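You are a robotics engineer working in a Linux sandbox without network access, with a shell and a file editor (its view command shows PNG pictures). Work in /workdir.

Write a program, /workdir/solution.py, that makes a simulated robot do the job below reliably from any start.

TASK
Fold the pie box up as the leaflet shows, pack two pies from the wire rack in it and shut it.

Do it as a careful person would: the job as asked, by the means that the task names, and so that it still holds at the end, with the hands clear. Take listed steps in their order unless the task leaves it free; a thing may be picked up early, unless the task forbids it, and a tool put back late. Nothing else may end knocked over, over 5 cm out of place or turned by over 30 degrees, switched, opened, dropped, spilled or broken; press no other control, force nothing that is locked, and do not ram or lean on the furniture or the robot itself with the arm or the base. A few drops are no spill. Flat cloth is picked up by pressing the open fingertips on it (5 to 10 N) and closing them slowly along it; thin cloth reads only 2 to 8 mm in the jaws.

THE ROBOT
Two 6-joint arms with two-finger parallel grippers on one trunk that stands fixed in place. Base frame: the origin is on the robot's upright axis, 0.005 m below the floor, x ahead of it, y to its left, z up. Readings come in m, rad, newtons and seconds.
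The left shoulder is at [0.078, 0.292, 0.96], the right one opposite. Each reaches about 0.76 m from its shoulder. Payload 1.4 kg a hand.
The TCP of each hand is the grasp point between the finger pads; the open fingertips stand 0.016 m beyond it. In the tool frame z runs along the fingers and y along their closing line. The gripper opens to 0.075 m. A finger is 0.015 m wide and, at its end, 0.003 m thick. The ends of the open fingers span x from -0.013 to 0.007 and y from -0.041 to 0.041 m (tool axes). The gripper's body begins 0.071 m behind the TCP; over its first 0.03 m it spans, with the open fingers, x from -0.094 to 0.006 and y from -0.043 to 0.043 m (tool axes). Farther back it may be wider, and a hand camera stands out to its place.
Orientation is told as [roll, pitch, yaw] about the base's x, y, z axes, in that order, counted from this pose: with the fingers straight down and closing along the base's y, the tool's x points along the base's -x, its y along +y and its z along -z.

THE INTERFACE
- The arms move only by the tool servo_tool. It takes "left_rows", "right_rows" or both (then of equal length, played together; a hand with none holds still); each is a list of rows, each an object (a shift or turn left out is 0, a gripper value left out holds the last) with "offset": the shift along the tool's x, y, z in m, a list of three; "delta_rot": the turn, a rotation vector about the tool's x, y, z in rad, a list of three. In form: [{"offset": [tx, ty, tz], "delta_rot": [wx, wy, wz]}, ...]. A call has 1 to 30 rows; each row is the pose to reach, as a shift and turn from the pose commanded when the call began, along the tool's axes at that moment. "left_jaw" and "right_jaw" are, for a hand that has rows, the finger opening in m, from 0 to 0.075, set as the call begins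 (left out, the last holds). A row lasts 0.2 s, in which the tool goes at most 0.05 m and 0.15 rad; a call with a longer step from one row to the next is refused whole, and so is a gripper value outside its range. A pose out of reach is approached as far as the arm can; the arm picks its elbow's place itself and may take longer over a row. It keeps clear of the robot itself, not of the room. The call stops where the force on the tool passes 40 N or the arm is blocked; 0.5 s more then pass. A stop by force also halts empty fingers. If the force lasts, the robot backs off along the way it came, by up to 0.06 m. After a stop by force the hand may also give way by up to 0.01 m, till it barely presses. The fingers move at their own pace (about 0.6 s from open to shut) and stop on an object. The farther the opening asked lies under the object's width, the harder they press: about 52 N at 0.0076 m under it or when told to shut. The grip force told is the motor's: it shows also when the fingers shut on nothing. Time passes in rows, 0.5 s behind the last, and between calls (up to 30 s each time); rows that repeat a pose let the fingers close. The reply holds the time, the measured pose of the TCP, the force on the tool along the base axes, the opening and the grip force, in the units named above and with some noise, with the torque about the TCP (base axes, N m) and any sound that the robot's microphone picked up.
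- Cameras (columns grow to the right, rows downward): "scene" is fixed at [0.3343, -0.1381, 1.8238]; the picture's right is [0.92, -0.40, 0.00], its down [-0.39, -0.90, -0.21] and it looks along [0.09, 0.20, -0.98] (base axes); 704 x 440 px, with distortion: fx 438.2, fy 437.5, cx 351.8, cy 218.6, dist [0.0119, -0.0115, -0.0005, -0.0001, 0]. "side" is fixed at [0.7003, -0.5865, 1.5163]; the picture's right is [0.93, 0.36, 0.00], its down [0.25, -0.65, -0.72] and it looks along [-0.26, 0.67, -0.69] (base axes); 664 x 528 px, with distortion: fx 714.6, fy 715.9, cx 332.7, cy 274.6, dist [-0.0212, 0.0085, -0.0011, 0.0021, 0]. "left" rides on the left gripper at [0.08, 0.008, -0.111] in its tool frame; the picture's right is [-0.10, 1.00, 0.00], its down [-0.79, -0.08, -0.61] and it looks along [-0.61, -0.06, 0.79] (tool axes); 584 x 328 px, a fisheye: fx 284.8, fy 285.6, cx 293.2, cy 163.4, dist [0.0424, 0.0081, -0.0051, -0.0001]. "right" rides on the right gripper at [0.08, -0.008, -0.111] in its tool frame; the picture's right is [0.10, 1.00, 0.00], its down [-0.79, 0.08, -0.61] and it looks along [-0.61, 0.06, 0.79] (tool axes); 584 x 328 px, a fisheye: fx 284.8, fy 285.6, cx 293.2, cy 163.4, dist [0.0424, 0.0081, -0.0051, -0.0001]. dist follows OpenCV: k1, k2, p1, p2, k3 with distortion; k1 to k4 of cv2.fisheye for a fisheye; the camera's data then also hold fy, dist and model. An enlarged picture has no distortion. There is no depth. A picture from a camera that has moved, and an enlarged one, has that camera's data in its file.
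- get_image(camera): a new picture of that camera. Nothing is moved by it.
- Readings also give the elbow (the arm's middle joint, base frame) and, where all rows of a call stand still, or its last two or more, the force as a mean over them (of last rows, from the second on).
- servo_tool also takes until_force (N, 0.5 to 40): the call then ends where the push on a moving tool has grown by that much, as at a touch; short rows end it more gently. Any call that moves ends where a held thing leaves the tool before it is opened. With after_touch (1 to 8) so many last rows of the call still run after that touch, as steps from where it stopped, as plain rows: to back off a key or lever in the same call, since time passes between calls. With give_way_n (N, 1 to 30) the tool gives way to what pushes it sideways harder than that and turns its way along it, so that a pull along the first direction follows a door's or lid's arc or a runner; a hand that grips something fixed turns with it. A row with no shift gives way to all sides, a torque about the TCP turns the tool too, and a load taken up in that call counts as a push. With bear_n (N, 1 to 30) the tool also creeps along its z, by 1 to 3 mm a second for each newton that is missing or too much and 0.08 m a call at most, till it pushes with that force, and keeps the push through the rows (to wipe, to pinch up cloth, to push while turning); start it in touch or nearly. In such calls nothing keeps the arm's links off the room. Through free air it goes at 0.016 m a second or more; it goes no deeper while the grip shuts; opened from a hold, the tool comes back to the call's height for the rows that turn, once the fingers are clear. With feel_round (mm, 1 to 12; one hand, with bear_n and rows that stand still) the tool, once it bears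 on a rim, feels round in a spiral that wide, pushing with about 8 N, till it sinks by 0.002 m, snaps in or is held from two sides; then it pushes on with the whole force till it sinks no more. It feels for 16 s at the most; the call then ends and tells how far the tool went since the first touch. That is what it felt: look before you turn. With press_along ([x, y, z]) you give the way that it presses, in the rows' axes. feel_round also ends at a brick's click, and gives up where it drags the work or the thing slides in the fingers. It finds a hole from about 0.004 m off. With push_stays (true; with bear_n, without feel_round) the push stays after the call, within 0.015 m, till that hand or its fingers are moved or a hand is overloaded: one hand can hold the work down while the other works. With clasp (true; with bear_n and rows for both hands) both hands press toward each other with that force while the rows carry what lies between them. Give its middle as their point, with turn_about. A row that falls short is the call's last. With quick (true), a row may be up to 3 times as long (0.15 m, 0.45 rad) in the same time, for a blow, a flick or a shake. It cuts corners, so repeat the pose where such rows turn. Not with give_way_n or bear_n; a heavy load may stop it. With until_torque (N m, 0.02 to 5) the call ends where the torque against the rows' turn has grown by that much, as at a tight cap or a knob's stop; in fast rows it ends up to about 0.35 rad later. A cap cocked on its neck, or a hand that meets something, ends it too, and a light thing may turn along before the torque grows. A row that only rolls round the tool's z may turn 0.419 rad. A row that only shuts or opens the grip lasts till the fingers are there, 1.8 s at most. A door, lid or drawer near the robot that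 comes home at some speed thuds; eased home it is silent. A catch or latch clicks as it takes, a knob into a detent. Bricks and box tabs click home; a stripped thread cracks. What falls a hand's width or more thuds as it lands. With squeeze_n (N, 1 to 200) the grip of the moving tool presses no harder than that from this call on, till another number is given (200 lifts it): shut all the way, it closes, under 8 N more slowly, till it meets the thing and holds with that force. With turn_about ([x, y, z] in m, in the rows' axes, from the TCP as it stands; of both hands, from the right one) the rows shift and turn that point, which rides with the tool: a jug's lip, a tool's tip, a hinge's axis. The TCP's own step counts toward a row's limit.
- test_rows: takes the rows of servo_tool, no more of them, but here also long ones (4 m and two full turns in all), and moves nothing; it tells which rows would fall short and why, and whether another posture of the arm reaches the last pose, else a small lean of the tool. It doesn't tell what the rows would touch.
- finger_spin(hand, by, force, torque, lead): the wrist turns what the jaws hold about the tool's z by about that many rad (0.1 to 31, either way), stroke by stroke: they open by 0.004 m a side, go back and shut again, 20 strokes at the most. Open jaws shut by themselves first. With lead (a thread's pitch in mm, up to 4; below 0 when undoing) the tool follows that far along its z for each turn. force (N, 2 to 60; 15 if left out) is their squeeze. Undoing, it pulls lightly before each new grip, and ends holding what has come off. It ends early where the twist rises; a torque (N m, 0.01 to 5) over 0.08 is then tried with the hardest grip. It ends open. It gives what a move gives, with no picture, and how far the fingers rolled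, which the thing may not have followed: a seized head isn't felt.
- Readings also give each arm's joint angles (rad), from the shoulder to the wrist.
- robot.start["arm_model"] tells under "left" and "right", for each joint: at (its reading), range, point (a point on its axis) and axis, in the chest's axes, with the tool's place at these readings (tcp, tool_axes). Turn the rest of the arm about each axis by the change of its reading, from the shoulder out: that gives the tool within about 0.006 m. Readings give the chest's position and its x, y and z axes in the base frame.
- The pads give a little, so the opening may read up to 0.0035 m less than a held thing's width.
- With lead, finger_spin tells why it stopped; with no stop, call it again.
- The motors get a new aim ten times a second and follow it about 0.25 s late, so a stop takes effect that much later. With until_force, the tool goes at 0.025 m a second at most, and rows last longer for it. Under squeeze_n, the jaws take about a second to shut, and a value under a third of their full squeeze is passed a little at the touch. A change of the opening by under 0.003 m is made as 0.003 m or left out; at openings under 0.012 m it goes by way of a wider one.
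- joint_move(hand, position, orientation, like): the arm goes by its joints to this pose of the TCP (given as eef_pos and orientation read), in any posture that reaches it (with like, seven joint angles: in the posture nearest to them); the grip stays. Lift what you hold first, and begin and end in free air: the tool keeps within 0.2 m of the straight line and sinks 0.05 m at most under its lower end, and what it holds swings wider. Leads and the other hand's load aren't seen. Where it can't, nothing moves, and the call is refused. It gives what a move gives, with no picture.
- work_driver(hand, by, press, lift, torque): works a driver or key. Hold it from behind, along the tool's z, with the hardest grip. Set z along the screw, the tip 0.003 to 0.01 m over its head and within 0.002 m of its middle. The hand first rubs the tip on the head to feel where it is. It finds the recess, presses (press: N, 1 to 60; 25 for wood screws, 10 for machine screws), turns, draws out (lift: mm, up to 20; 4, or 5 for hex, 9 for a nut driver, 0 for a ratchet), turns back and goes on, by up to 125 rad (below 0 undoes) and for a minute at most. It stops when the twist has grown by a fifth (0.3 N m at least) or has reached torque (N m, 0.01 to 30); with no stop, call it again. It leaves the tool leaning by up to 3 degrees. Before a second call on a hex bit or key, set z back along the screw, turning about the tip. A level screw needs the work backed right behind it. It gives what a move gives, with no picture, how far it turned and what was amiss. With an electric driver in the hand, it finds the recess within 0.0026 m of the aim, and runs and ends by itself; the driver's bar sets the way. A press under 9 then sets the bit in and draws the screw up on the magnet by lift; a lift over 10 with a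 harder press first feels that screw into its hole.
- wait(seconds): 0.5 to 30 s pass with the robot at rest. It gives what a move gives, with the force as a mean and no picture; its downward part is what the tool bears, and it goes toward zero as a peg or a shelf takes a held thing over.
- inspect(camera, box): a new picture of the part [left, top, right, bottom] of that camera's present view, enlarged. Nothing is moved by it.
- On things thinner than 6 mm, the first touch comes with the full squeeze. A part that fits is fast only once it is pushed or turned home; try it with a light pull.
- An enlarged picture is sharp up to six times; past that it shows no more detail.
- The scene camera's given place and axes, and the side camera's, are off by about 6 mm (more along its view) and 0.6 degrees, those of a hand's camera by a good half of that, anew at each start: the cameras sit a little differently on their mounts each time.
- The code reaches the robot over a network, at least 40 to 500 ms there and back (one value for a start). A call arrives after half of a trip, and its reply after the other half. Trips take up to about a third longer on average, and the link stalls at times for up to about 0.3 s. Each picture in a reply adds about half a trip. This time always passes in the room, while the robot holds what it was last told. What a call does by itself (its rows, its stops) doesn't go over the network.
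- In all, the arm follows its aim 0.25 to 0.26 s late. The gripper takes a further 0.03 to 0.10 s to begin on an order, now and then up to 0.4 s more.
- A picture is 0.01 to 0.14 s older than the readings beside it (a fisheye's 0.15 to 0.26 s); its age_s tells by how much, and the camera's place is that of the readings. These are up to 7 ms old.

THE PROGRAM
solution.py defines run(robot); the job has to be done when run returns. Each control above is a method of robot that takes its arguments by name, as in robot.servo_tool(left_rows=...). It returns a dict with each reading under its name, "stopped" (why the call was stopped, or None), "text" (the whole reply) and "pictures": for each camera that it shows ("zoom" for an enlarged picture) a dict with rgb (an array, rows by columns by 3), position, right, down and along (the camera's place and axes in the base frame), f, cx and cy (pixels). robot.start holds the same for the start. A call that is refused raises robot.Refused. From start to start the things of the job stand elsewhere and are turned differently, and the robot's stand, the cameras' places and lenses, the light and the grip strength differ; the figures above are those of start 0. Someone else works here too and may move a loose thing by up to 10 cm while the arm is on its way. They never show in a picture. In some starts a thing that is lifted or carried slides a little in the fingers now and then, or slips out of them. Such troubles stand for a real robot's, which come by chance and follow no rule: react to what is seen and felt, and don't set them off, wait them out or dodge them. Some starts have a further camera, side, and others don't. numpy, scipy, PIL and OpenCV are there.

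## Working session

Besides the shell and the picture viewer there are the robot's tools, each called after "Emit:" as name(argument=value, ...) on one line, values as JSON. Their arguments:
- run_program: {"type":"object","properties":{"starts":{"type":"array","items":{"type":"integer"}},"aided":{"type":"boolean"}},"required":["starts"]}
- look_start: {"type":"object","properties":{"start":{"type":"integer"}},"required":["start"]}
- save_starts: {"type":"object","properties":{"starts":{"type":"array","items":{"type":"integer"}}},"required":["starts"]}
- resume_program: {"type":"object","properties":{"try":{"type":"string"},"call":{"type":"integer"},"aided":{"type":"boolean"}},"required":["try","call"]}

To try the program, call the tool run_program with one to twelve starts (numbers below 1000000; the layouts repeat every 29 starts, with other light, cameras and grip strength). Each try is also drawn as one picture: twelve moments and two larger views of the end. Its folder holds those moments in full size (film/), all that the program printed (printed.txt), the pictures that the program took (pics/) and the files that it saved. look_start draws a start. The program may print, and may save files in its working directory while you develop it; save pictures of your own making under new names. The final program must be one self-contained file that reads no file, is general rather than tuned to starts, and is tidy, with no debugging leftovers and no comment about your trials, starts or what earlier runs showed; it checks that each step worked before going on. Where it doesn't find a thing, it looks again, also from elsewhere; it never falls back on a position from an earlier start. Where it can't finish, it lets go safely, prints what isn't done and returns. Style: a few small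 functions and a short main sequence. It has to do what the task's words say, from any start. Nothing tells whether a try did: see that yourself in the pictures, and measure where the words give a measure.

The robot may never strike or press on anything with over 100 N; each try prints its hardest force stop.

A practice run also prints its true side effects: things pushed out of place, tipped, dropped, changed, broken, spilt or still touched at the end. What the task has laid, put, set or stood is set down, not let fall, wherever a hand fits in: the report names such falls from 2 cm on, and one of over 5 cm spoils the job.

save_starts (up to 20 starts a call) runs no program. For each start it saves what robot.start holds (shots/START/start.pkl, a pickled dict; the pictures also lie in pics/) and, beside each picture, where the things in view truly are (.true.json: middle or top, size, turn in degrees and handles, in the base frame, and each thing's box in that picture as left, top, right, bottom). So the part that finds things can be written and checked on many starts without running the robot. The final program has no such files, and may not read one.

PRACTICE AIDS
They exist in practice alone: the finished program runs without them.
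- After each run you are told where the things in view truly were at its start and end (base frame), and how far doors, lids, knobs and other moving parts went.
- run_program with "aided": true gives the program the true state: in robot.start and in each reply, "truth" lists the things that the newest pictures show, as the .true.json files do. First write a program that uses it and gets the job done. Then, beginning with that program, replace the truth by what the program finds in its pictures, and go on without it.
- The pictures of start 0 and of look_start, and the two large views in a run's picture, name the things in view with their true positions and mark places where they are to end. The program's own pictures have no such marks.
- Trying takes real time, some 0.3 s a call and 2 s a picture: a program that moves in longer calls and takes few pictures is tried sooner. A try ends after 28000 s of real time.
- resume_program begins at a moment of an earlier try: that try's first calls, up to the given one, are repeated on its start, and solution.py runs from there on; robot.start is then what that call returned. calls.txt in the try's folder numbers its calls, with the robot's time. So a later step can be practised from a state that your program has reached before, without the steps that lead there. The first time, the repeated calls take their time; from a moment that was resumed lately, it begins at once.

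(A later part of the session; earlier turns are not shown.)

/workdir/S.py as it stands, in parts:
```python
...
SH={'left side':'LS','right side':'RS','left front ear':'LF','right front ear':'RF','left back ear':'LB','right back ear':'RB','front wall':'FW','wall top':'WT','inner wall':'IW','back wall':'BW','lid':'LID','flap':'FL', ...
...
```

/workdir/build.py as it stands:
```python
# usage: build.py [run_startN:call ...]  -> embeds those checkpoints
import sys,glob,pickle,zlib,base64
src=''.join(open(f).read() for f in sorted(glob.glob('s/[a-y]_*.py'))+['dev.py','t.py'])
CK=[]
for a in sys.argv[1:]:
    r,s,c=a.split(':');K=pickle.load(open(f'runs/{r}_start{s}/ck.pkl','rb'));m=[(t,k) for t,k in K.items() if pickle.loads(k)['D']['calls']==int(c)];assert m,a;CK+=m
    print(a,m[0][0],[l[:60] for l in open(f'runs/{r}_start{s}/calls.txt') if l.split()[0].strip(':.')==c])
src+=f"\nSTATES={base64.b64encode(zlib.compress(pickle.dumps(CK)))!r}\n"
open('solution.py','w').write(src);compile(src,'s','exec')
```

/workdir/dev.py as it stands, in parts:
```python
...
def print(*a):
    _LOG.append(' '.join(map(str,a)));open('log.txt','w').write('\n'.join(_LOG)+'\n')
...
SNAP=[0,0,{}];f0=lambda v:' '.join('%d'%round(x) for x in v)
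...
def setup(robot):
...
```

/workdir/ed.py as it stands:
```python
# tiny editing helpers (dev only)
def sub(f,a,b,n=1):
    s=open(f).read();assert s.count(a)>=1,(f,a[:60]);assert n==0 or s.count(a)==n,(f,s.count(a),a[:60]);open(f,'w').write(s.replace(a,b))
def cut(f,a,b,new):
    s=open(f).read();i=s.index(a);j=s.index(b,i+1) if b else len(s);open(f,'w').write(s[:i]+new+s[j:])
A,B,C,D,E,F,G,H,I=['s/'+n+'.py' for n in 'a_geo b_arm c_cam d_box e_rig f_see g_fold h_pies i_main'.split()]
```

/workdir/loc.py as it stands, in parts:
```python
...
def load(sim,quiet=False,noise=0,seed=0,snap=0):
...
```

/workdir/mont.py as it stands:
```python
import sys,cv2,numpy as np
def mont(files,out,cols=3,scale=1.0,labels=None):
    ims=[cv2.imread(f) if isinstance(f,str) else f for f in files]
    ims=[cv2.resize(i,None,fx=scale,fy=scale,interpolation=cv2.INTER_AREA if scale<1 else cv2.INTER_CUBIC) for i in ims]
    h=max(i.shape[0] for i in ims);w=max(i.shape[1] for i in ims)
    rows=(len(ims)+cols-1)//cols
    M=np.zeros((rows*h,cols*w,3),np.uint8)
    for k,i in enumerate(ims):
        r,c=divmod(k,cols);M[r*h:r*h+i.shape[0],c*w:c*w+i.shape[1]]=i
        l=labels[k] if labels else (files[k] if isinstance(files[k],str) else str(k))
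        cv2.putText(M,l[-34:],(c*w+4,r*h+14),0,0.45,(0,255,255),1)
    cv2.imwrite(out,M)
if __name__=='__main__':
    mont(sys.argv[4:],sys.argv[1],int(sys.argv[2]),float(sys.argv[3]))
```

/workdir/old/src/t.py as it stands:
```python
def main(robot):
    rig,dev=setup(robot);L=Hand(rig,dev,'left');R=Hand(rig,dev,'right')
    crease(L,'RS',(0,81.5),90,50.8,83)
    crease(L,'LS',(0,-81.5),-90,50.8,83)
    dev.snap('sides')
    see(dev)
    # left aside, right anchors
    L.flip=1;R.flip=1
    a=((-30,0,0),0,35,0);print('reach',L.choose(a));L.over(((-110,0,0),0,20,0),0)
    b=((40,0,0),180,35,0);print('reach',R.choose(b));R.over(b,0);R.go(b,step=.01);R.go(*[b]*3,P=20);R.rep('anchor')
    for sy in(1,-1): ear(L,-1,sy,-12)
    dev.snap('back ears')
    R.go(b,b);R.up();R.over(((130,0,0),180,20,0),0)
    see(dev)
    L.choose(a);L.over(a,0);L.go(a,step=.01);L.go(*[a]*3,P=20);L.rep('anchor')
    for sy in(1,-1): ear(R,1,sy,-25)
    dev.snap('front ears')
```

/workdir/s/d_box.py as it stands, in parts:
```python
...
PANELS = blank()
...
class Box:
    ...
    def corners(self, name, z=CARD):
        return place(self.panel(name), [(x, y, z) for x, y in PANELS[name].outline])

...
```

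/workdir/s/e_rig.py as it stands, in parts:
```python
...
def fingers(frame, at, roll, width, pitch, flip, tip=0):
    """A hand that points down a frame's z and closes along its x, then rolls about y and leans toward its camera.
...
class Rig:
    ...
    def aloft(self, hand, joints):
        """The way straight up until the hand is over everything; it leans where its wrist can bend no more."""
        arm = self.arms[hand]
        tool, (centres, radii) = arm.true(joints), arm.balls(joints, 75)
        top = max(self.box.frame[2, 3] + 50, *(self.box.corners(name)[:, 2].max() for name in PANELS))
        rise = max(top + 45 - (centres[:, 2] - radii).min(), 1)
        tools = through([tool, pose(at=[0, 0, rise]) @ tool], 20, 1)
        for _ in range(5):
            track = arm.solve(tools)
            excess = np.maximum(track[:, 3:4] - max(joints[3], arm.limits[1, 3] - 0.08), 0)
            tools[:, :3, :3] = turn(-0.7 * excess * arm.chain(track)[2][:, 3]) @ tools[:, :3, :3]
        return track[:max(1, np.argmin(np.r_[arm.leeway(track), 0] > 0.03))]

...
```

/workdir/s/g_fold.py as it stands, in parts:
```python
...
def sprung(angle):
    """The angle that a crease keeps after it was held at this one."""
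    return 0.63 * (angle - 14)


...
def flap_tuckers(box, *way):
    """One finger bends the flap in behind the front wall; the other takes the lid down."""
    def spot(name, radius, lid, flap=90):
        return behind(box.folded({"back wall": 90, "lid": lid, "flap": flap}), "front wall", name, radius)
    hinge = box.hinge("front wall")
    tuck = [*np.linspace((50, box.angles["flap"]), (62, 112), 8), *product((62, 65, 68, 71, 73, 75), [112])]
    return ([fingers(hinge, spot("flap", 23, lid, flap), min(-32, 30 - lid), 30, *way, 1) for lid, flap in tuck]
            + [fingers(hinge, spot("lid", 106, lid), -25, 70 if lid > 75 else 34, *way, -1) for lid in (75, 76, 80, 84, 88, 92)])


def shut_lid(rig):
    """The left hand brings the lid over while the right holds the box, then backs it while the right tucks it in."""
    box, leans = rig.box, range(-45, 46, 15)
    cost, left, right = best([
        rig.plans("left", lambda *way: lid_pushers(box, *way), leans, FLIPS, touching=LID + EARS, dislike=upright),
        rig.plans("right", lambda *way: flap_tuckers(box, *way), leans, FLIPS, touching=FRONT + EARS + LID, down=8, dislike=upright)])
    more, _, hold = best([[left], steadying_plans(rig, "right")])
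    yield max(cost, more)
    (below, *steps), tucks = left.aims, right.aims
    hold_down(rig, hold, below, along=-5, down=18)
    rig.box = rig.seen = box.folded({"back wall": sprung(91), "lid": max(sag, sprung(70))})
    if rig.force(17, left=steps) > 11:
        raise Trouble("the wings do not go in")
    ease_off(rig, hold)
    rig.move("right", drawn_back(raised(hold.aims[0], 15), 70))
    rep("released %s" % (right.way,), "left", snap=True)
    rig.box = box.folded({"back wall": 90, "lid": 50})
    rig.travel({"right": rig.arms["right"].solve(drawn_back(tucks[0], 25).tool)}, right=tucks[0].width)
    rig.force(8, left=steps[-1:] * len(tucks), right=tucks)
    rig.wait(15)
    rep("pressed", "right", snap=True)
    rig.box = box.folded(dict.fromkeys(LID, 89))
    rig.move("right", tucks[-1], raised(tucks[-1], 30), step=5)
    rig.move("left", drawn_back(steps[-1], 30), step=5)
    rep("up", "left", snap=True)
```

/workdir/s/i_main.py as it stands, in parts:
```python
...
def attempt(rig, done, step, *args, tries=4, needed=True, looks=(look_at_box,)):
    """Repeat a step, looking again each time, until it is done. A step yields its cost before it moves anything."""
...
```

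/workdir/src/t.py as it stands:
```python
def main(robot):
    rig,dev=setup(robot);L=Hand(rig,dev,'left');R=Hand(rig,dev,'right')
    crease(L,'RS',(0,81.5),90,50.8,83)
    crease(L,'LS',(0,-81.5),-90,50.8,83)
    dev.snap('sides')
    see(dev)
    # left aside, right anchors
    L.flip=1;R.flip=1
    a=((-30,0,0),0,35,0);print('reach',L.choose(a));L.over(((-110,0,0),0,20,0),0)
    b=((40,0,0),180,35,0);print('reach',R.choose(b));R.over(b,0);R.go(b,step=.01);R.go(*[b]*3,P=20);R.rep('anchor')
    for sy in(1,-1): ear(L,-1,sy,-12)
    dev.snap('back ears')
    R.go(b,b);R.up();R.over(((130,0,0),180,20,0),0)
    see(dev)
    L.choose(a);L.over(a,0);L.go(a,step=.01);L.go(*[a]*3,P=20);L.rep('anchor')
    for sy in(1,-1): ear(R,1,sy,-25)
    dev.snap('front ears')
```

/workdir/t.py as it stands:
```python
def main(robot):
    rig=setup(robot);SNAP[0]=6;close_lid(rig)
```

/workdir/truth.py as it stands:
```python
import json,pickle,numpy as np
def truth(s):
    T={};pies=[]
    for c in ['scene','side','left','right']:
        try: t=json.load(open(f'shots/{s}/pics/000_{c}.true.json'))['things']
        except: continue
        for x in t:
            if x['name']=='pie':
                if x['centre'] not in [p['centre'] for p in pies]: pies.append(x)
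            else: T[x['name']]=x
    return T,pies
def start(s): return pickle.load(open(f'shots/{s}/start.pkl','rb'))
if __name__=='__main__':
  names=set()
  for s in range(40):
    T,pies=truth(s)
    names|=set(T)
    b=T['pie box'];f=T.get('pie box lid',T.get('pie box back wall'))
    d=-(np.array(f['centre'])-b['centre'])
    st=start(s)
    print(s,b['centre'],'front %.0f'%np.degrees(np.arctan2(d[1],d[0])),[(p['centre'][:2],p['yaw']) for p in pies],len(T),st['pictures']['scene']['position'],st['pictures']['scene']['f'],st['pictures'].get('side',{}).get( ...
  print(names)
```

Emit:
resume_program(try="071_start12", call=877, aided=true)

```text
start 12: the program ran to its end; ended at 1906 s after 13 calls; force stops 0; side effects: none; picture: runs/072_start12/film.png
truly, at the start (base frame, m): pie box middle [0.376, 0.159, 0.727], turned 4.0 degrees; pie middle [0.391, -0.166, 0.755], turned -136.0 degrees; pie box inside top [0.376, 0.16, 0.729], turned 4.0 degrees; pie middle [0.458, -0.11, 0.754], turned -143.0 degrees; wire rack middle [0.425, -0.138, 0.734], turned 130.0 degrees; pie box left side middle [0.269, 0.152, 0.727], turned to 0.0 degrees (shut 90.0, open 0.0); pie box inner wall middle [0.386, 0.007, 0.727], turned to -0.0 degrees (shut 90.0, open 0.0); pie box left back ear middle [0.263, 0.246, 0.727], turned to 0.0 degrees (shut 90.0, open 0.0); pie box wall top middle [0.384, 0.035, 0.727], turned to -0.0 degrees (shut 90.0, open 0.0); pie box left front ear middle [0.275, 0.057, 0.727], turned to -0.0 degrees (shut 90.0, open 0.0); pie box back wall middle [0.37, 0.253, 0.727], turned to -0.0 degrees (shut 90.0, open 0.0); pie box front wall middle [0.382, 0.064, 0.727], turned to -0.0 degrees (shut 90.0, open 0.0);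 pie box left lid wing middle [0.268, 0.339, 0.727], turned to 0.0 degrees (shut 90.0, open 0.0); pie box right side middle [0.483, 0.165, 0.727], turned to -0.0 degrees (shut 90.0, open 0.0); pie box lid middle [0.364, 0.342, 0.727], turned to -0.0 degrees (shut 90.0, open 0.0); pie box right back ear middle [0.477, 0.259, 0.727], turned to 0.0 degrees (shut 90.0, open 0.0)
truly, at the end (base frame, m): pie box middle [0.48, 0.068, 0.727], turned 14.0 degrees; pie middle [0.512, 0.085, 0.742], turned -165.0 degrees; pie box inside top [0.48, 0.069, 0.729], turned 14.0 degrees; pie middle [0.448, 0.063, 0.742], turned 14.0 degrees; napkin middle [0.502, -0.395, 0.747], its own corners [[0.451, -0.422, 0.728], [0.522, -0.484, 0.732], [0.566, -0.444, 0.73], [0.491, -0.267, 0.728]], 28% lying open; pie box lid flap middle [0.424, 0.298, 0.819], turned to 56.3 degrees (shut 90.0, open 0.0); pie box left lid wing middle [0.365, 0.215, 0.792], turned to 89.7 degrees (shut 90.0, open 0.0); pie box lid middle [0.439, 0.238, 0.773], turned to -1.0 degrees (shut 90.0, open 0.0); wire rack middle [0.425, -0.138, 0.734], turned 130.0 degrees; pie box right lid wing middle [0.515, 0.251, 0.792], turned to 89.5 degrees (shut 90.0, open 0.0)
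truly, parts that move: pie box left side turns from 90 (shut) to 0 (open) degrees: 0 at the start, 0 to 148.3 on the way, 89.3 at the end; pie box inner wall turns from 90 (shut) to 0 (open) degrees: -0 at the start, -0 to 105.9 on the way, 88.9 at the end; pie box left back ear turns from 90 (shut) to 0 (open) degrees: 0 at the start, -34.3 to 159.4 on the way, 90.2 at the end; pie box wall top turns from 90 (shut) to 0 (open) degrees: -0 at the start, -0.1 to 98.3 on the way, 90.3 at the end; pie box left front ear turns from 90 (shut) to 0 (open) degrees: -0 at the start, -34.4 to 159.6 on the way, 89.6 at the end; pie box back wall turns from 90 (shut) to 0 (open) degrees: -0 at the start, -1.7 to 76.9 on the way, 23.9 at the end; pie box front wall turns from 90 (shut) to 0 (open) degrees: -0 at the start, -1.4 to 90.6 on the way, 89.4 at the end; pie box left lid wing turns from 90 (shut) to 0 (open) degrees: 0 at the start, 0 to 153.8 on the way, 89.7 at the end
```

```bash
cd /workdir; cat runs/072_start12/log.txt | cut -c1-400; cat x.out; ls v/votes*
```

```text
resume c877 [2 -1 0] -0/0 |LS89 RS89 LF90 LB90 RB90 FW89 WT90 IW89 BW24 LW90 FL56 RW90 RF90
== shut_lid () ck878
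way -1.2 None
plan 0.18 [l, 0.0, 0, 1, r, 0.07, 0, 0, 48]
EXC NameError("name 'sag' is not defined") [('run', 1744), ('main', 1749), ('close_lid', 1642), ('attempt', 1584), ('shut_lid', 1407)]
END [('-10 34 15', 0), ('-3 -33 15', 0)] LS89 RS89 LF91 LB90 RB90 FW90 WT90 IW89 BW24 LID-1 LW90 FL56 RW90 RF91
v/votes_068:12.pkl
v/votes_068:31.pkl
v/votes_068:34.pkl
v/votes_068:42.pkl
v/votes_068:53.pkl
v/votes_071:12.pkl
v/votes_071:31.pkl
v/votes_071:34.pkl
v/votes_071:42.pkl
v/votes_071:53.pkl
v/votes_071:55.pkl
v/votes_071:60.pkl
v/votes_071:64.pkl
```

```bash
cd /workdir && python3 - <<'E'
from ed import *
sub(G,'max(sag, sprung(70))','max(box.angles["lid"], sprung(70))')
E
cat >> build.py <<'E'
import symtable,builtins
def undefined(t,G):
    return [(t.get_name(),s.get_name()) for s in t.get_symbols() if s.is_global() and s.is_referenced() and s.get_name() not in G]+[u for c in t.get_children() for u in undefined(c,G)]
T=symtable.symtable(src,'s','exec');u=undefined(T,{s.get_name() for s in T.get_symbols() if s.is_assigned() or s.is_imported()}|set(dir(builtins)));assert not u,u
E
python3 build.py 071:12:877 071:31:1000 071:55:1043
```

```text
071:12:877 1876.1 ['877 1876.1 s wait\n']
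071:31:1000 2432.9 ['1000 2432.9 s wait\n']
071:55:1043 2304.6 ['1043 2304.6 s wait\n']
```

Emit:
resume_program(try="071_start12", call=877, aided=true)

```text
start 12: the program ran to its end; ended at 2056 s after 102 calls; force stops 0; side effects: bx pie1 on the floor; bx rack was pushed out of place; pie box flap is still touched; picture: runs/073_start12/film.png
truly, at the start (base frame, m): pie box middle [0.376, 0.159, 0.727], turned 4.0 degrees; pie middle [0.391, -0.166, 0.755], turned -136.0 degrees; pie box inside top [0.376, 0.16, 0.729], turned 4.0 degrees; pie middle [0.458, -0.11, 0.754], turned -143.0 degrees; wire rack middle [0.425, -0.138, 0.734], turned 130.0 degrees; pie box left side middle [0.269, 0.152, 0.727], turned to 0.0 degrees (shut 90.0, open 0.0); pie box inner wall middle [0.386, 0.007, 0.727], turned to -0.0 degrees (shut 90.0, open 0.0); pie box left back ear middle [0.263, 0.246, 0.727], turned to 0.0 degrees (shut 90.0, open 0.0); pie box wall top middle [0.384, 0.035, 0.727], turned to -0.0 degrees (shut 90.0, open 0.0); pie box left front ear middle [0.275, 0.057, 0.727], turned to -0.0 degrees (shut 90.0, open 0.0); pie box back wall middle [0.37, 0.253, 0.727], turned to -0.0 degrees (shut 90.0, open 0.0); pie box front wall middle [0.382, 0.064, 0.727], turned to -0.0 degrees (shut 90.0, open 0.0); pie box left lid wing middle [0.268, 0.339, 0.727], turned to 0.0 degrees (shut 90.0, open 0.0); pie box right side middle [0.483, 0.165, 0.727], turned to -0.0 degrees (shut 90.0, open 0.0); pie box lid middle [0.364, 0.342, 0.727], turned to -0.0 degrees (shut 90.0, open 0.0); pie box right back ear middle [0.477, 0.259, 0.727], turned to 0.0 degrees (shut 90.0, open 0.0)
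truly, at the end (base frame, m): pie box middle [0.386, -0.276, 0.847], turned -42.0 degrees; pie middle [0.347, -0.303, 0.742], turned 79.0 degrees; pie box inside top [0.385, -0.278, 0.847], turned -42.0 degrees; pie middle [0.276, -0.558, 0.009], turned 147.0 degrees; pie box lid flap middle [0.254, -0.46, 0.944], turned to -80.5 degrees (shut 90.0, open 0.0); pie box lid middle [0.29, -0.408, 0.914], turned to 1.8 degrees (shut 90.0, open 0.0); pie box right lid wing middle [0.338, -0.46, 0.876], turned to 89.5 degrees (shut 90.0, open 0.0); pie box left lid wing middle [0.227, -0.359, 0.916], turned to 89.6 degrees (shut 90.0, open 0.0); pie box back wall middle [0.347, -0.34, 0.899], turned to 33.5 degrees (shut 90.0, open 0.0); pie box right back ear middle [0.386, -0.364, 0.86], turned to 89.0 degrees (shut 90.0, open 0.0); pie box left back ear middle [0.31, -0.295, 0.888], turned to 89.0 degrees (shut 90.0, open 0.0); pie box right side middle [0.429, -0.339, 0.808], turned to 89.3 degrees (shut 90.0, open 0.0); pie box left side middle [0.312, -0.233, 0.851], turned to 89.3 degrees (shut 90.0, open 0.0); pie box inner wall middle [0.392, -0.246, 0.787], turned to 89.3 degrees (shut 90.0, open 0.0); pie box wall top middle [0.378, -0.254, 0.767], turned to 89.9 degrees (shut 90.0, open 0.0); pie box front wall middle [0.394, -0.241, 0.782], turned to 89.4 degrees (shut 90.0, open 0.0)
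truly, parts that move: pie box left side turns from 90 (shut) to 0 (open) degrees: 0 at the start, 0 to 89.3 on the way, 89.3 at the end; pie box inner wall turns from 90 (shut) to 0 (open) degrees: -0 at the start, -0 to 89.3 on the way, 89.3 at the end; pie box left back ear turns from 90 (shut) to 0 (open) degrees: 0 at the start, 0 to 90.2 on the way, 89 at the end; pie box wall top turns from 90 (shut) to 0 (open) degrees: -0 at the start, -0 to 90.3 on the way, 89.9 at the end; pie box left front ear turns from 90 (shut) to 0 (open) degrees: -0 at the start, -0 to 90.9 on the way, 89.6 at the end; pie box back wall turns from 90 (shut) to 0 (open) degrees: -0 at the start, -0 to 90.5 on the way, 33.5 at the end; pie box front wall turns from 90 (shut) to 0 (open) degrees: -0 at the start, -0 to 90.5 on the way, 89.4 at the end; pie box left lid wing turns from 90 (shut) to 0 (open) degrees: 0 at the start, 0 to 89.7 on the way, 89.6 at the end
```

```bash
cd /workdir && cat > fl.sh <<'E'
# usage: fl.sh RUN START step [nth]
awk -v p="== $3" -v k="${4:-1}" '$0~p{n++} n==k' runs/$1_start$2/log.txt | awk '1;/^look/{exit}' | sed 's/^force //; s/ \[0 0 0\] -\?0\/0 |/ |/; s/-0\//0\//; s/| |/|/; s/\/0 |/|/' | cut -c1-150 | tr '\n' ';'; echo; tail -1 runs/$1_start$2/log.txt
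E
bash fl.sh 073 12 shut_lid
```

```text
== shut_lid () ck878;way -1.2 None;plan 0.18 [l, 0.0, 0, 1, r, 0.07, 0, 0, 48];c887 [2 -1 0] 0|e[0 0 -2] w0 P[0 0 0];c888 [3 -1 0] 0|e[1 -2 -2] w0 P[0 0 1];c889 [6 -1 0] 0|e[-1 2 0] w0 P[0 0 0];c890 [2 -1 0] 0|BW52 LID2 |e[-4 1 0] w20 P[0 0 0];c891 [2 -1 0] 0|BW64 |e[0 1 1] w44 P[1 1 0];c892 [1 -1 0] 0|BW75 LID5 |e[-1 2 0] w68 P[1 1 0];c894 [1 -1 0] 0|BW87 |e[-1 -2 -1] w74 P[0 0 0];c895 [1 -1 0] 0|BW90 LID8 |e[-2 -2 -1] w74 P[0 0 0];c896 [1 -1 0] 0|LID13 |e[-3 1 3] w74 P[2 0 -1];c897 [1 -1 0] 0|LID24 |e[2 4 4] w74 P[1 0 -1];c898 [1 -1 0] 0|LID29 |e[-1 5 5] w74 P[2 0 -2];c899 [1 -1 0] 0|LID38 |e[-2 1 -1] w74 P[1 -1 -2];c901 [1 -1 0] 0|LID48 |e[-1 0 -2] w74 P[1 -1 -2];c902 [1 -1 0] 0|LID56 |e[-2 0 -2] w71 P[1 0 -1];released (15, -1) c904 [6 -1 0] 0|LID53 |e[0 -1 0] w71 P[1 0 -1];c907 [6 -1 0] 0|e[0 -1 1] w71 P[1 0 -1] |e[0 0 4] w30 P[0 0 0];c908 [6 -1 0] 0|e[0 -1 1] w71 P[1 0 -1] |e[0 0 1] w30 P[0 0 0];c909 [6 -1 0] 0|e[-1 0 1] w71 P[2 0 -2] |e[-1 1 7] w30 P[-2 1 -2];c911 [6 -1 0] 0|BW87 LID62 FL67 |e[0 0 2] w71 P[3 0 -2] |e[0 0 -1] w30 P[-1 0 -1];c912 [6 -1 0] 0|LID65 |e[0 1 1] w71 P[4 0 -2] |e[2 0 -2] w30 P[-2 0 -1];c913 [6 -1 0] 0|FL69 |e[0 0 0] w71 P[4 0 -2] |e[3 0 3] w30 P[-3 1 -2];c914 [6 -1 0] 0|BW85 LID69 FL78 |e[0 0 0] w71 P[4 0 -2] |e[4 1 2] w30 P[-4 1 -2];c915 [5 0 0] 0|LID72 FL83 |e[-1 1 0] w71 P[5 0 -2] |e[5 2 -1] w30 P[-4 1 -2];c916 [5 0 0] 0|e[0 1 -1] w71 P[5 0 -2] |e[5 2 -1] w30 P[-4 0 -2];c918 [4 0 0] 0|FL92 |e[0 0 -1] w71 P[5 -1 -2] |e[-2 1 7] w30 P[-5 1 -3];c919 [4 0 0] 0|LID78 |e[0 0 -1] w71 P[5 -1 -2] |e[0 1 -3] w30 P[-5 0 -2];c920 [3 0 0] 0|LID80 |e[0 1 0] w71 P[5 -1 -2] |e[-1 1 -2] w30 P[-5 0 -2];c921 [3 -1 0] 0|LID82 |e[0 0 0] w71 P[6 -1 -2] |e[0 0 -3] w30 P[-5 0 -1];c922 [3 -1 0] 0|LID84 FL95 |e[-1 0 -1] w71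 P[6 -1 -2] |e[-1 0 -4] w30 P[-4 -1 0];c925 [5 -1 0] 1|LID76 FL93 |e[0 0 -1] w71 P[5 -1 -2] |e[-6 -3 3] w34 P[-2 1 -2];c927 [7 -1 0] 1|BW90 LID71 FL58 |e[3 -3 0] w71 P[3 -1 -1] |e[-5 2 3] w70 P[-1 1 -2];c928 [7 -1 0] 1|LID78 |e[3 -3 1] w71 P[2 0 0] |e[-3 -1 0] w70 P[1 0 -2];c929 [7 -1 0] 1|LID83 FL52 |e[3 -2 1] w71 P[1 0 0] |e[-1 -2 -1] w70 P[1 0 -2];c930 [7 -1 0] 1|FL47 |e[2 -1 1] w71 P[1 0 -1] |e[-1 -2 3] w70 P[0 1 -3];c932 [7 -1 0] 1|LID89 FL21 |e[2 -1 0] w71 P[0 0 0] |e[-4 0 5] w70 P[0 2 -5];pressed c933 [7 -1 0] 1|e[-4 0 5] w70 P[0 2 -6];up c936 [7 -1 0] 1|BW88 LID77 FL37 |e[0 -1 -2] w71 P[0 0 0];look -0.08 err(-125 265 -14 BW72>88 LID51>86 FL-12>89) c942 [144 -199 34] -9/19 |BW72 LID51 FL-12;
END [('-33 13 -105', 142), ('-294 -32 -838', 0)] LS89 RS89 LF90 LB89 RB89 FW89 WT90 IW89 BW33 LID2 LW90 FL-80 RW90 RF90
```

```bash
cd /workdir && python3 - <<'E'
from ed import *
cut(G,'    tuck = [*np.linspace((50','def shut_lid','''    bent = (64, 112, 30, -26)       # the angles of lid and flap, the finger's distance from the flap's crease, the hand's roll
    tuck = [*np.linspace((52, box.angles["flap"], 35, -30), bent, 8), *np.linspace(bent, (81, 106, 13, -13), 8)]
    return ([fingers(hinge, spot("flap", radius, lid, flap), roll, 40, *way, 1) for lid, flap, radius, roll in tuck]
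            + [fingers(hinge, spot("lid", 90, lid), -13, 70, *way, -1) for lid in (84, 87, 90, 93)])


''')
sub(G,'"lid": max(box.angles["lid"], sprung(70))','"lid": sprung(80)')
sub(E,'''*(self.box.corners(name)[:, 2].max() for name in PANELS))''','''*(box.corners(name)[:, 2].max() for box in (self.box, self.seen) for name in PANELS))''')
E
cat > t.py <<'E'
def main(robot):
    rig=setup(robot);SNAP[0]=60;attempt(rig,lambda:0,shut_lid,tries=1,needed=False)
E
python3 build.py 071:12:877 071:31:1000 071:55:1043
```

```text
071:12:877 1876.1 ['877 1876.1 s wait\n']
071:31:1000 2432.9 ['1000 2432.9 s wait\n']
071:55:1043 2304.6 ['1043 2304.6 s wait\n']
```

Emit:
resume_program(try="071_start12", call=877, aided=true)

```text
start 12: the program ran to its end; ended at 1987 s after 64 calls; force stops 0; side effects: none; picture: runs/074_start12/film.png
truly, at the start (base frame, m): pie box middle [0.376, 0.159, 0.727], turned 4.0 degrees; pie middle [0.391, -0.166, 0.755], turned -136.0 degrees; pie box inside top [0.376, 0.16, 0.729], turned 4.0 degrees; pie middle [0.458, -0.11, 0.754], turned -143.0 degrees; wire rack middle [0.425, -0.138, 0.734], turned 130.0 degrees; pie box left side middle [0.269, 0.152, 0.727], turned to 0.0 degrees (shut 90.0, open 0.0); pie box inner wall middle [0.386, 0.007, 0.727], turned to -0.0 degrees (shut 90.0, open 0.0); pie box left back ear middle [0.263, 0.246, 0.727], turned to 0.0 degrees (shut 90.0, open 0.0); pie box wall top middle [0.384, 0.035, 0.727], turned to -0.0 degrees (shut 90.0, open 0.0); pie box left front ear middle [0.275, 0.057, 0.727], turned to -0.0 degrees (shut 90.0, open 0.0); pie box back wall middle [0.37, 0.253, 0.727], turned to -0.0 degrees (shut 90.0, open 0.0); pie box front wall middle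 [0.382, 0.064, 0.727], turned to -0.0 degrees (shut 90.0, open 0.0); pie box left lid wing middle [0.268, 0.339, 0.727], turned to 0.0 degrees (shut 90.0, open 0.0); pie box right side middle [0.483, 0.165, 0.727], turned to -0.0 degrees (shut 90.0, open 0.0); pie box lid middle [0.364, 0.342, 0.727], turned to -0.0 degrees (shut 90.0, open 0.0); pie box right back ear middle [0.477, 0.259, 0.727], turned to 0.0 degrees (shut 90.0, open 0.0)
truly, at the end (base frame, m): pie box middle [0.49, 0.061, 0.727], turned 18.0 degrees; pie middle [0.519, 0.082, 0.742], turned -160.0 degrees; pie box inside top [0.489, 0.063, 0.729], turned 18.0 degrees; pie middle [0.457, 0.054, 0.742], turned 18.0 degrees; napkin middle [0.502, -0.395, 0.747], its own corners [[0.451, -0.422, 0.728], [0.522, -0.484, 0.732], [0.566, -0.444, 0.73], [0.491, -0.267, 0.728]], 28% lying open; wire rack middle [0.425, -0.138, 0.734], turned 130.0 degrees
truly, parts that move: pie box left side turns from 90 (shut) to 0 (open) degrees: 0 at the start, 0 to 89.8 on the way, 89.8 at the end; pie box inner wall turns from 90 (shut) to 0 (open) degrees: -0 at the start, -0 to 89 on the way, 89 at the end; pie box left back ear turns from 90 (shut) to 0 (open) degrees: 0 at the start, 0 to 90.4 on the way, 89.6 at the end; pie box wall top turns from 90 (shut) to 0 (open) degrees: -0 at the start, -0 to 90.3 on the way, 90.3 at the end; pie box left front ear turns from 90 (shut) to 0 (open) degrees: -0 at the start, -0 to 90.9 on the way, 89.6 at the end; pie box back wall turns from 90 (shut) to 0 (open) degrees: -0 at the start, -0 to 90.5 on the way, 87.7 at the end; pie box front wall turns from 90 (shut) to 0 (open) degrees: -0 at the start, -0 to 90.5 on the way, 89.4 at the end; pie box left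 lid wing turns from 90 (shut) to 0 (open) degrees: 0 at the start, 0 to 89.7 on the way, 89.7 at the end
```

```bash
cd /workdir; bash fl.sh 074 12 shut_lid | sed 's/.*released/released/'
cat > y.py <<'E'
from S import *
R=[o for f in sorted(glob.glob('v/votes_*')) for o in pickle.load(open(f,'rb'))];print(len(R))
for o in R:
    for names,A,v,ex,n in o['rec']:
        if len(names)>1: continue
        k=names[0];t=o['true'][k];a=A[:,0];e=ex[0];near=np.abs(a-t)<=5
        if not near.any(): continue
        pr=np.log1p(np.abs(a-e)/8);w=2+n/40
        s=v-w*pr;i=s.argmax();j=np.flatnonzero(near)[s[near].argmax()]
        if abs(a[i]-t)>9: print('WRONG',o['r'],o['i'],SH[k],'true %.0f exp %.0f got %.0f final %.0f'%(t,e,a[i],o['found'][k]),'v %.0f vs %.0f w%.1f n%d'%(v[j],v[i],w,n))
        elif abs(e-t)>9:
            m=np.abs(a-e)<=3;print('  surprise',o['r'],o['i'],SH[k],'true %.0f exp %.0f'%(t,e),'v %.0f vs %.0f w%.1f wmax %.0f'%(v[j],v[m].max(),w,(v[j]-v[m].max())/pr[j]))
E
python3 y.py | cut -c1-110 | grep -v ' [LR]S true' | head -70;  python3 y.py | grep ' [LR]S true' | sort -k13 -n | head -5
```

```text
released (30, -1) c902 [3 -1 0] 0|FL50 |e[-1 -1 -2] w71 P[1 0 -1];c905 [4 -1 0] 0|e[0 -1 -2] w71 P[1 0 0] |e[1 -4 -3] w40 P[0 0 0];c906 [4 -1 0] 0|FL58 |e[0 -2 -1] w71 P[1 0 0] |e[1 -1 -1] w40 P[0 0 0];c908 [4 -1 0] 0|FL63 |e[1 -1 0] w71 P[2 0 0] |e[2 4 3] w40 P[-1 0 -1];c909 [4 -1 0] 0|FL69 |e[0 -1 0] w71 P[2 0 0] |e[4 3 3] w40 P[-1 0 -1];c910 [4 -1 0] 0|LID59 FL78 |e[1 -1 0] w71 P[2 0 -1] |e[4 3 3] w40 P[-2 0 -2];c911 [4 -2 0] 0|LID61 FL88 |e[1 -1 0] w71 P[3 0 -1] |e[3 1 0] w40 P[-2 0 -2];c912 [4 -2 0] 0|FL94 |e[1 0 1] w71 P[3 0 -1] |e[5 2 1] w40 P[-2 0 -2];c913 [4 -2 0] 0|BW87 LID68 FL99 |e[0 -1 0] w71 P[4 0 -2] |e[4 1 0] w40 P[-3 -1 -2];c914 [4 -2 0] 0|e[0 -1 0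] w71 P[4 1 -2] |e[4 1 0] w40 P[-3 -1 -2];c915 [4 -2 0] 0|e[0 0 0] w71 P[4 1 -2] |e[2 1 2] w40 P[-3 0 -2];c916 [4 -2 0] -1|LID70 |e[0 0 1] w71 P[5 1 -3] |e[1 1 2] w40 P[-3 0 -2];c917 [4 -2 0] -1|LID74 |e[0 -1 -1] w71 P[5 1 -3] |e[-1 1 0] w40 P[-3 0 -2];c918 [4 -2 0] -1|e[0 0 0] w71 P[5 0 -3] |e[0 1 3] w40 P[-3 0 -3];c919 [4 -2 0] 0|LID79 FL94 |e[0 0 0] w71 P[6 0 -3] |e[1 0 0] w40 P[-3 0 -3];c920 [4 -2 0] -1|e[0 -1 0] w71 P[6 0 -3] |e[0 1 2] w40 P[-2 0 -3];c921 [4 -2 0] -1|LID84 |e[0 -1 -1] w71 P[6 0 -3] |e[0 0 0] w40 P[-2 0 -3];c924 [13 -2 0] 2|e[2 1 0] w71 P[3 -1 -2] |e[3 -1 1] w70 P[0 2 -6];c927 [13 -2 0] 2|LID95 FL84 |e[1 0 0] w71 P[2 -1 -2] |e[5 -6 -10] w70 P[1 -1 1];c928 [13 -2 0] 2|e[0 -1 0] w71 P[2 -1 -2] |e[3 -1 -1] w70 P[0 0 1];c929 [13 -2 0] 2|e[0 -1 0] w71 P[2 -1 -2] |e[-1 4 5] w70 P[0 0 0];pressed c930 [13 -2 0] 2|e[-1 4 5] w70 P[0 0 0];up c932 [13 -2 0] 2|e[1 -2 -2] w71 P[-1 0 1];look 0.42 err(-2 1 0 FL84>59) c938 [13 -2 0] 2|;
END [('-11 34 15', 0), ('-4 -34 15', 0)] LS90 RS90 LF90 LB90 RB90 FW89 WT90 IW89 BW88 LID95 LW90 FL84 RW90 RF90
450
  surprise 068:12 6 LF true -16 exp 0 v 15 vs 0 w3.0 wmax 13
  surprise 068:12 6 LB true -16 exp 1 v 22 vs 1 w3.0 wmax 20
WRONG 068:12 11 RB true -11 exp -3 got -1 final -4 v 9 vs 10 w3.0 n42
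WRONG 068:12 15 LB true 92 exp -16 got -11 final -13 v 8 vs 2 w3.0 n42
  surprise 068:12 16 RB true 92 exp -11 v 15 vs -0 w3.0 wmax 6
WRONG 068:12 24 LID true -1 exp -12 got -12 final -8 v 36 vs 173 w8.7 n267
WRONG 068:31 21 RF true 90 exp 92 got 76 final 78 v -0 vs 4 w3.0 n42
  surprise 068:34 6 LB true -10 exp -0 v 25 vs 3 w3.0 wmax 33
  surprise 068:34 10 RF true -9 exp 0 v 21 vs 2 w3.0 wmax 22
WRONG 068:34 11 LF true 92 exp -10 got -4 final -1 v 2 vs -0 w3.0 n42
WRONG 068:34 19 WT true 81 exp 80 got 70 final 72 v 25 vs 39 w5.0 n118
  surprise 068:42 13 RF true -18 exp -6 v 7 vs -2 w3.0 wmax 9
  surprise 068:42 13 RB true -18 exp -5 v 29 vs 8 w3.0 wmax 25
  surprise 068:42 28 RW true 57 exp 0 v 31 vs 4 w3.1 wmax 13
WRONG 068:42 30 RW true 77 exp 77 got 66 final 67 v 21 vs 25 w3.1 n46
  surprise 068:53 11 RF true -18 exp 0 v 19 vs -7 w3.0 wmax 20
  surprise 068:53 11 RB true -18 exp 0 v 25 vs 0 w3.0 wmax 22
WRONG 068:53 20 WT true 81 exp 80 got 60 final 61 v 30 vs 46 w5.0 n118
WRONG 068:53 20 IW true 98 exp 100 got 118 final 119 v 1 vs 7 w3.7 n68
  surprise 068:55 13 RF true -24 exp 1 v 14 vs -1 w3.0 wmax 10
  surprise 068:55 13 RB true -23 exp 1 v 18 vs -1 w3.0 wmax 14
WRONG 068:55 20 WT true 78 exp 80 got 60 final 62 v 31 vs 45 w5.0 n118
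  surprise 068:55 29 RW true 58 exp 0 v 46 vs 1 w3.1 wmax 22
  surprise 068:55 30 RW true 77 exp 58 v 46 vs 6 w3.1 wmax 32
WRONG 068:55 32 LID true -1 exp -10 got -10 final -8 v 78 vs 149 w8.7 n267
WRONG 068:55 34 BW true 23 exp 32 got 32 final 30 v 83 vs 170 w10.6 n342
WRONG 068:55 34 LID true -0 exp -12 got -12 final -9 v 83 vs 147 w8.7 n267
  surprise 071:12 6 LF true -14 exp 0 v 17 vs -0 w3.0 wmax 16
  surprise 071:12 6 LB true -14 exp 0 v 19 vs -1 w3.0 wmax 18
  surprise 071:12 11 RF true -13 exp -2 v 7 vs 2 w3.0 wmax 6
  surprise 071:12 11 RB true -13 exp -3 v 13 vs 10 w3.0 wmax 3
  surprise 071:12 16 RB true 91 exp -13 v 12 vs -0 w3.0 wmax 5
WRONG 071:12 19 LF true 90 exp 93 got 103 final 102 v -0 vs 2 w3.0 n42
WRONG 071:12 22 RW true 1 exp -1 got -13 final -7 v 29 vs 32 w3.1 n46
  surprise 071:12 24 LW true 90 exp 1 v 33 vs -6 w3.1 wmax 16
  surprise 071:12 27 RW true 90 exp 80 v 37 vs 23 w3.1 wmax 26
  surprise 071:31 23 FW true 18 exp 0 v 77 vs 25 w6.9 wmax 42
WRONG 071:31 25 RF true 90 exp 93 got 75 final 76 v -1 vs 4 w3.0 n42
  surprise 071:34 13 RF true -19 exp -3 v 21 vs -3 w3.0 wmax 21
  surprise 071:34 13 RB true -19 exp -3 v 38 vs -2 w3.0 wmax 38
WRONG 071:34 22 WT true 81 exp 80 got 66 final 69 v 19 vs 32 w5.0 n118
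WRONG 071:34 22 RF true 90 exp 92 got 65 final 66 v -1 vs 4 w3.0 n42
  surprise 071:42 13 RF true -12 exp 0 v 10 vs -2 w3.0 wmax 12
  surprise 071:42 13 RB true -12 exp 0 v 21 vs 7 w3.0 wmax 17
WRONG 071:42 29 LID true -1 exp -13 got -13 final -7 v 2 vs 158 w8.7 n267
WRONG 071:42 32 RW true 76 exp 76 got 65 final 67 v 22 vs 25 w3.1 n46
  surprise 071:53 11 RF true -16 exp 0 v 18 vs -6 w3.0 wmax 20
  surprise 071:53 11 RB true -16 exp 1 v 26 vs -0 w3.0 wmax 24
WRONG 071:53 19 WT true 82 exp 80 got 60 final 61 v 29 vs 40 w5.0 n118
WRONG 071:53 19 IW true 98 exp 100 got 118 final 119 v 2 vs 7 w3.7 n68
WRONG 071:53 25 LID true -1 exp -11 got -11 final -7 v 52 vs 163 w8.7 n267
WRONG 071:53 31 RW true 90 exp 89 got 110 final 113 v 17 vs 24 w3.1 n46
WRONG 071:53 32 RW true 90 exp 113 got 116 final 114 v 16 vs 16 w3.1 n46
WRONG 071:53 39 RW true 90 exp 90 got 106 final 106 v 20 vs 27 w3.1 n46
WRONG 071:53 40 RW true 90 exp 90 got 110 final 114 v 14 vs 21 w3.1 n46
WRONG 071:55 4 RB true 0 exp 2 got 11 final 4 v 22 vs 26 w3.0 n42
  surprise 071:55 6 LF true -20 exp 1 v 21 vs 3 w3.0 wmax 14
  surprise 071:55 6 LB true -20 exp 1 v 18 vs 4 w3.0 wmax 11
  surprise 071:55 12 RF true -20 exp 1 v 13 vs 6 w3.0 wmax 6
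  surprise 071:55 12 RB true -20 exp 1 v 21 vs -0 w3.0 wmax 17
WRONG 071:55 22 WT true 80 exp 80 got 60 final 63 v 21 vs 30 w5.0 n118
WRONG 071:55 22 LF true 90 exp 92 got 25 final 25 v 1 vs 10 w3.0 n42
  surprise 071:55 44 FL true 3 exp 57 v 63 vs -5 w3.4 wmax 34
WRONG 071:55 53 FL true -6 exp 7 got 5 final 1 v 32 vs 46 w3.4 n54
  surprise 071:60 17 RF true 52 exp 85 v 9 vs 0 w3.0 wmax 5
  surprise 071:60 18 RF true 52 exp 87 v 11 vs -3 w3.0 wmax 8
WRONG 071:60 19 RF true 58 exp 85 got 79 final 82 v 11 vs 10 w3.0 n42
  surprise 071:60 22 FW true 106 exp 14 v 30 vs 5 w6.9 wmax 10
  surprise 071:60 22 LF true 56 exp 91 v 20 vs -2 w3.0 wmax 14
  surprise 068:12 10 RS true 84 exp 72 v 63 vs 42 w5.0 wmax 32
  surprise 068:12 2 LS true 22 exp 12 v 103 vs 85 w5.0 wmax 33
  surprise 068:12 4 LS true 62 exp 33 v 83 vs 3 w5.0 wmax 54
  surprise 068:12 9 RS true 72 exp 30 v 85 vs 14 w5.0 wmax 40
  surprise 068:31 9 RS true 72 exp 34 v 92 vs -1 w5.0 wmax 54
```

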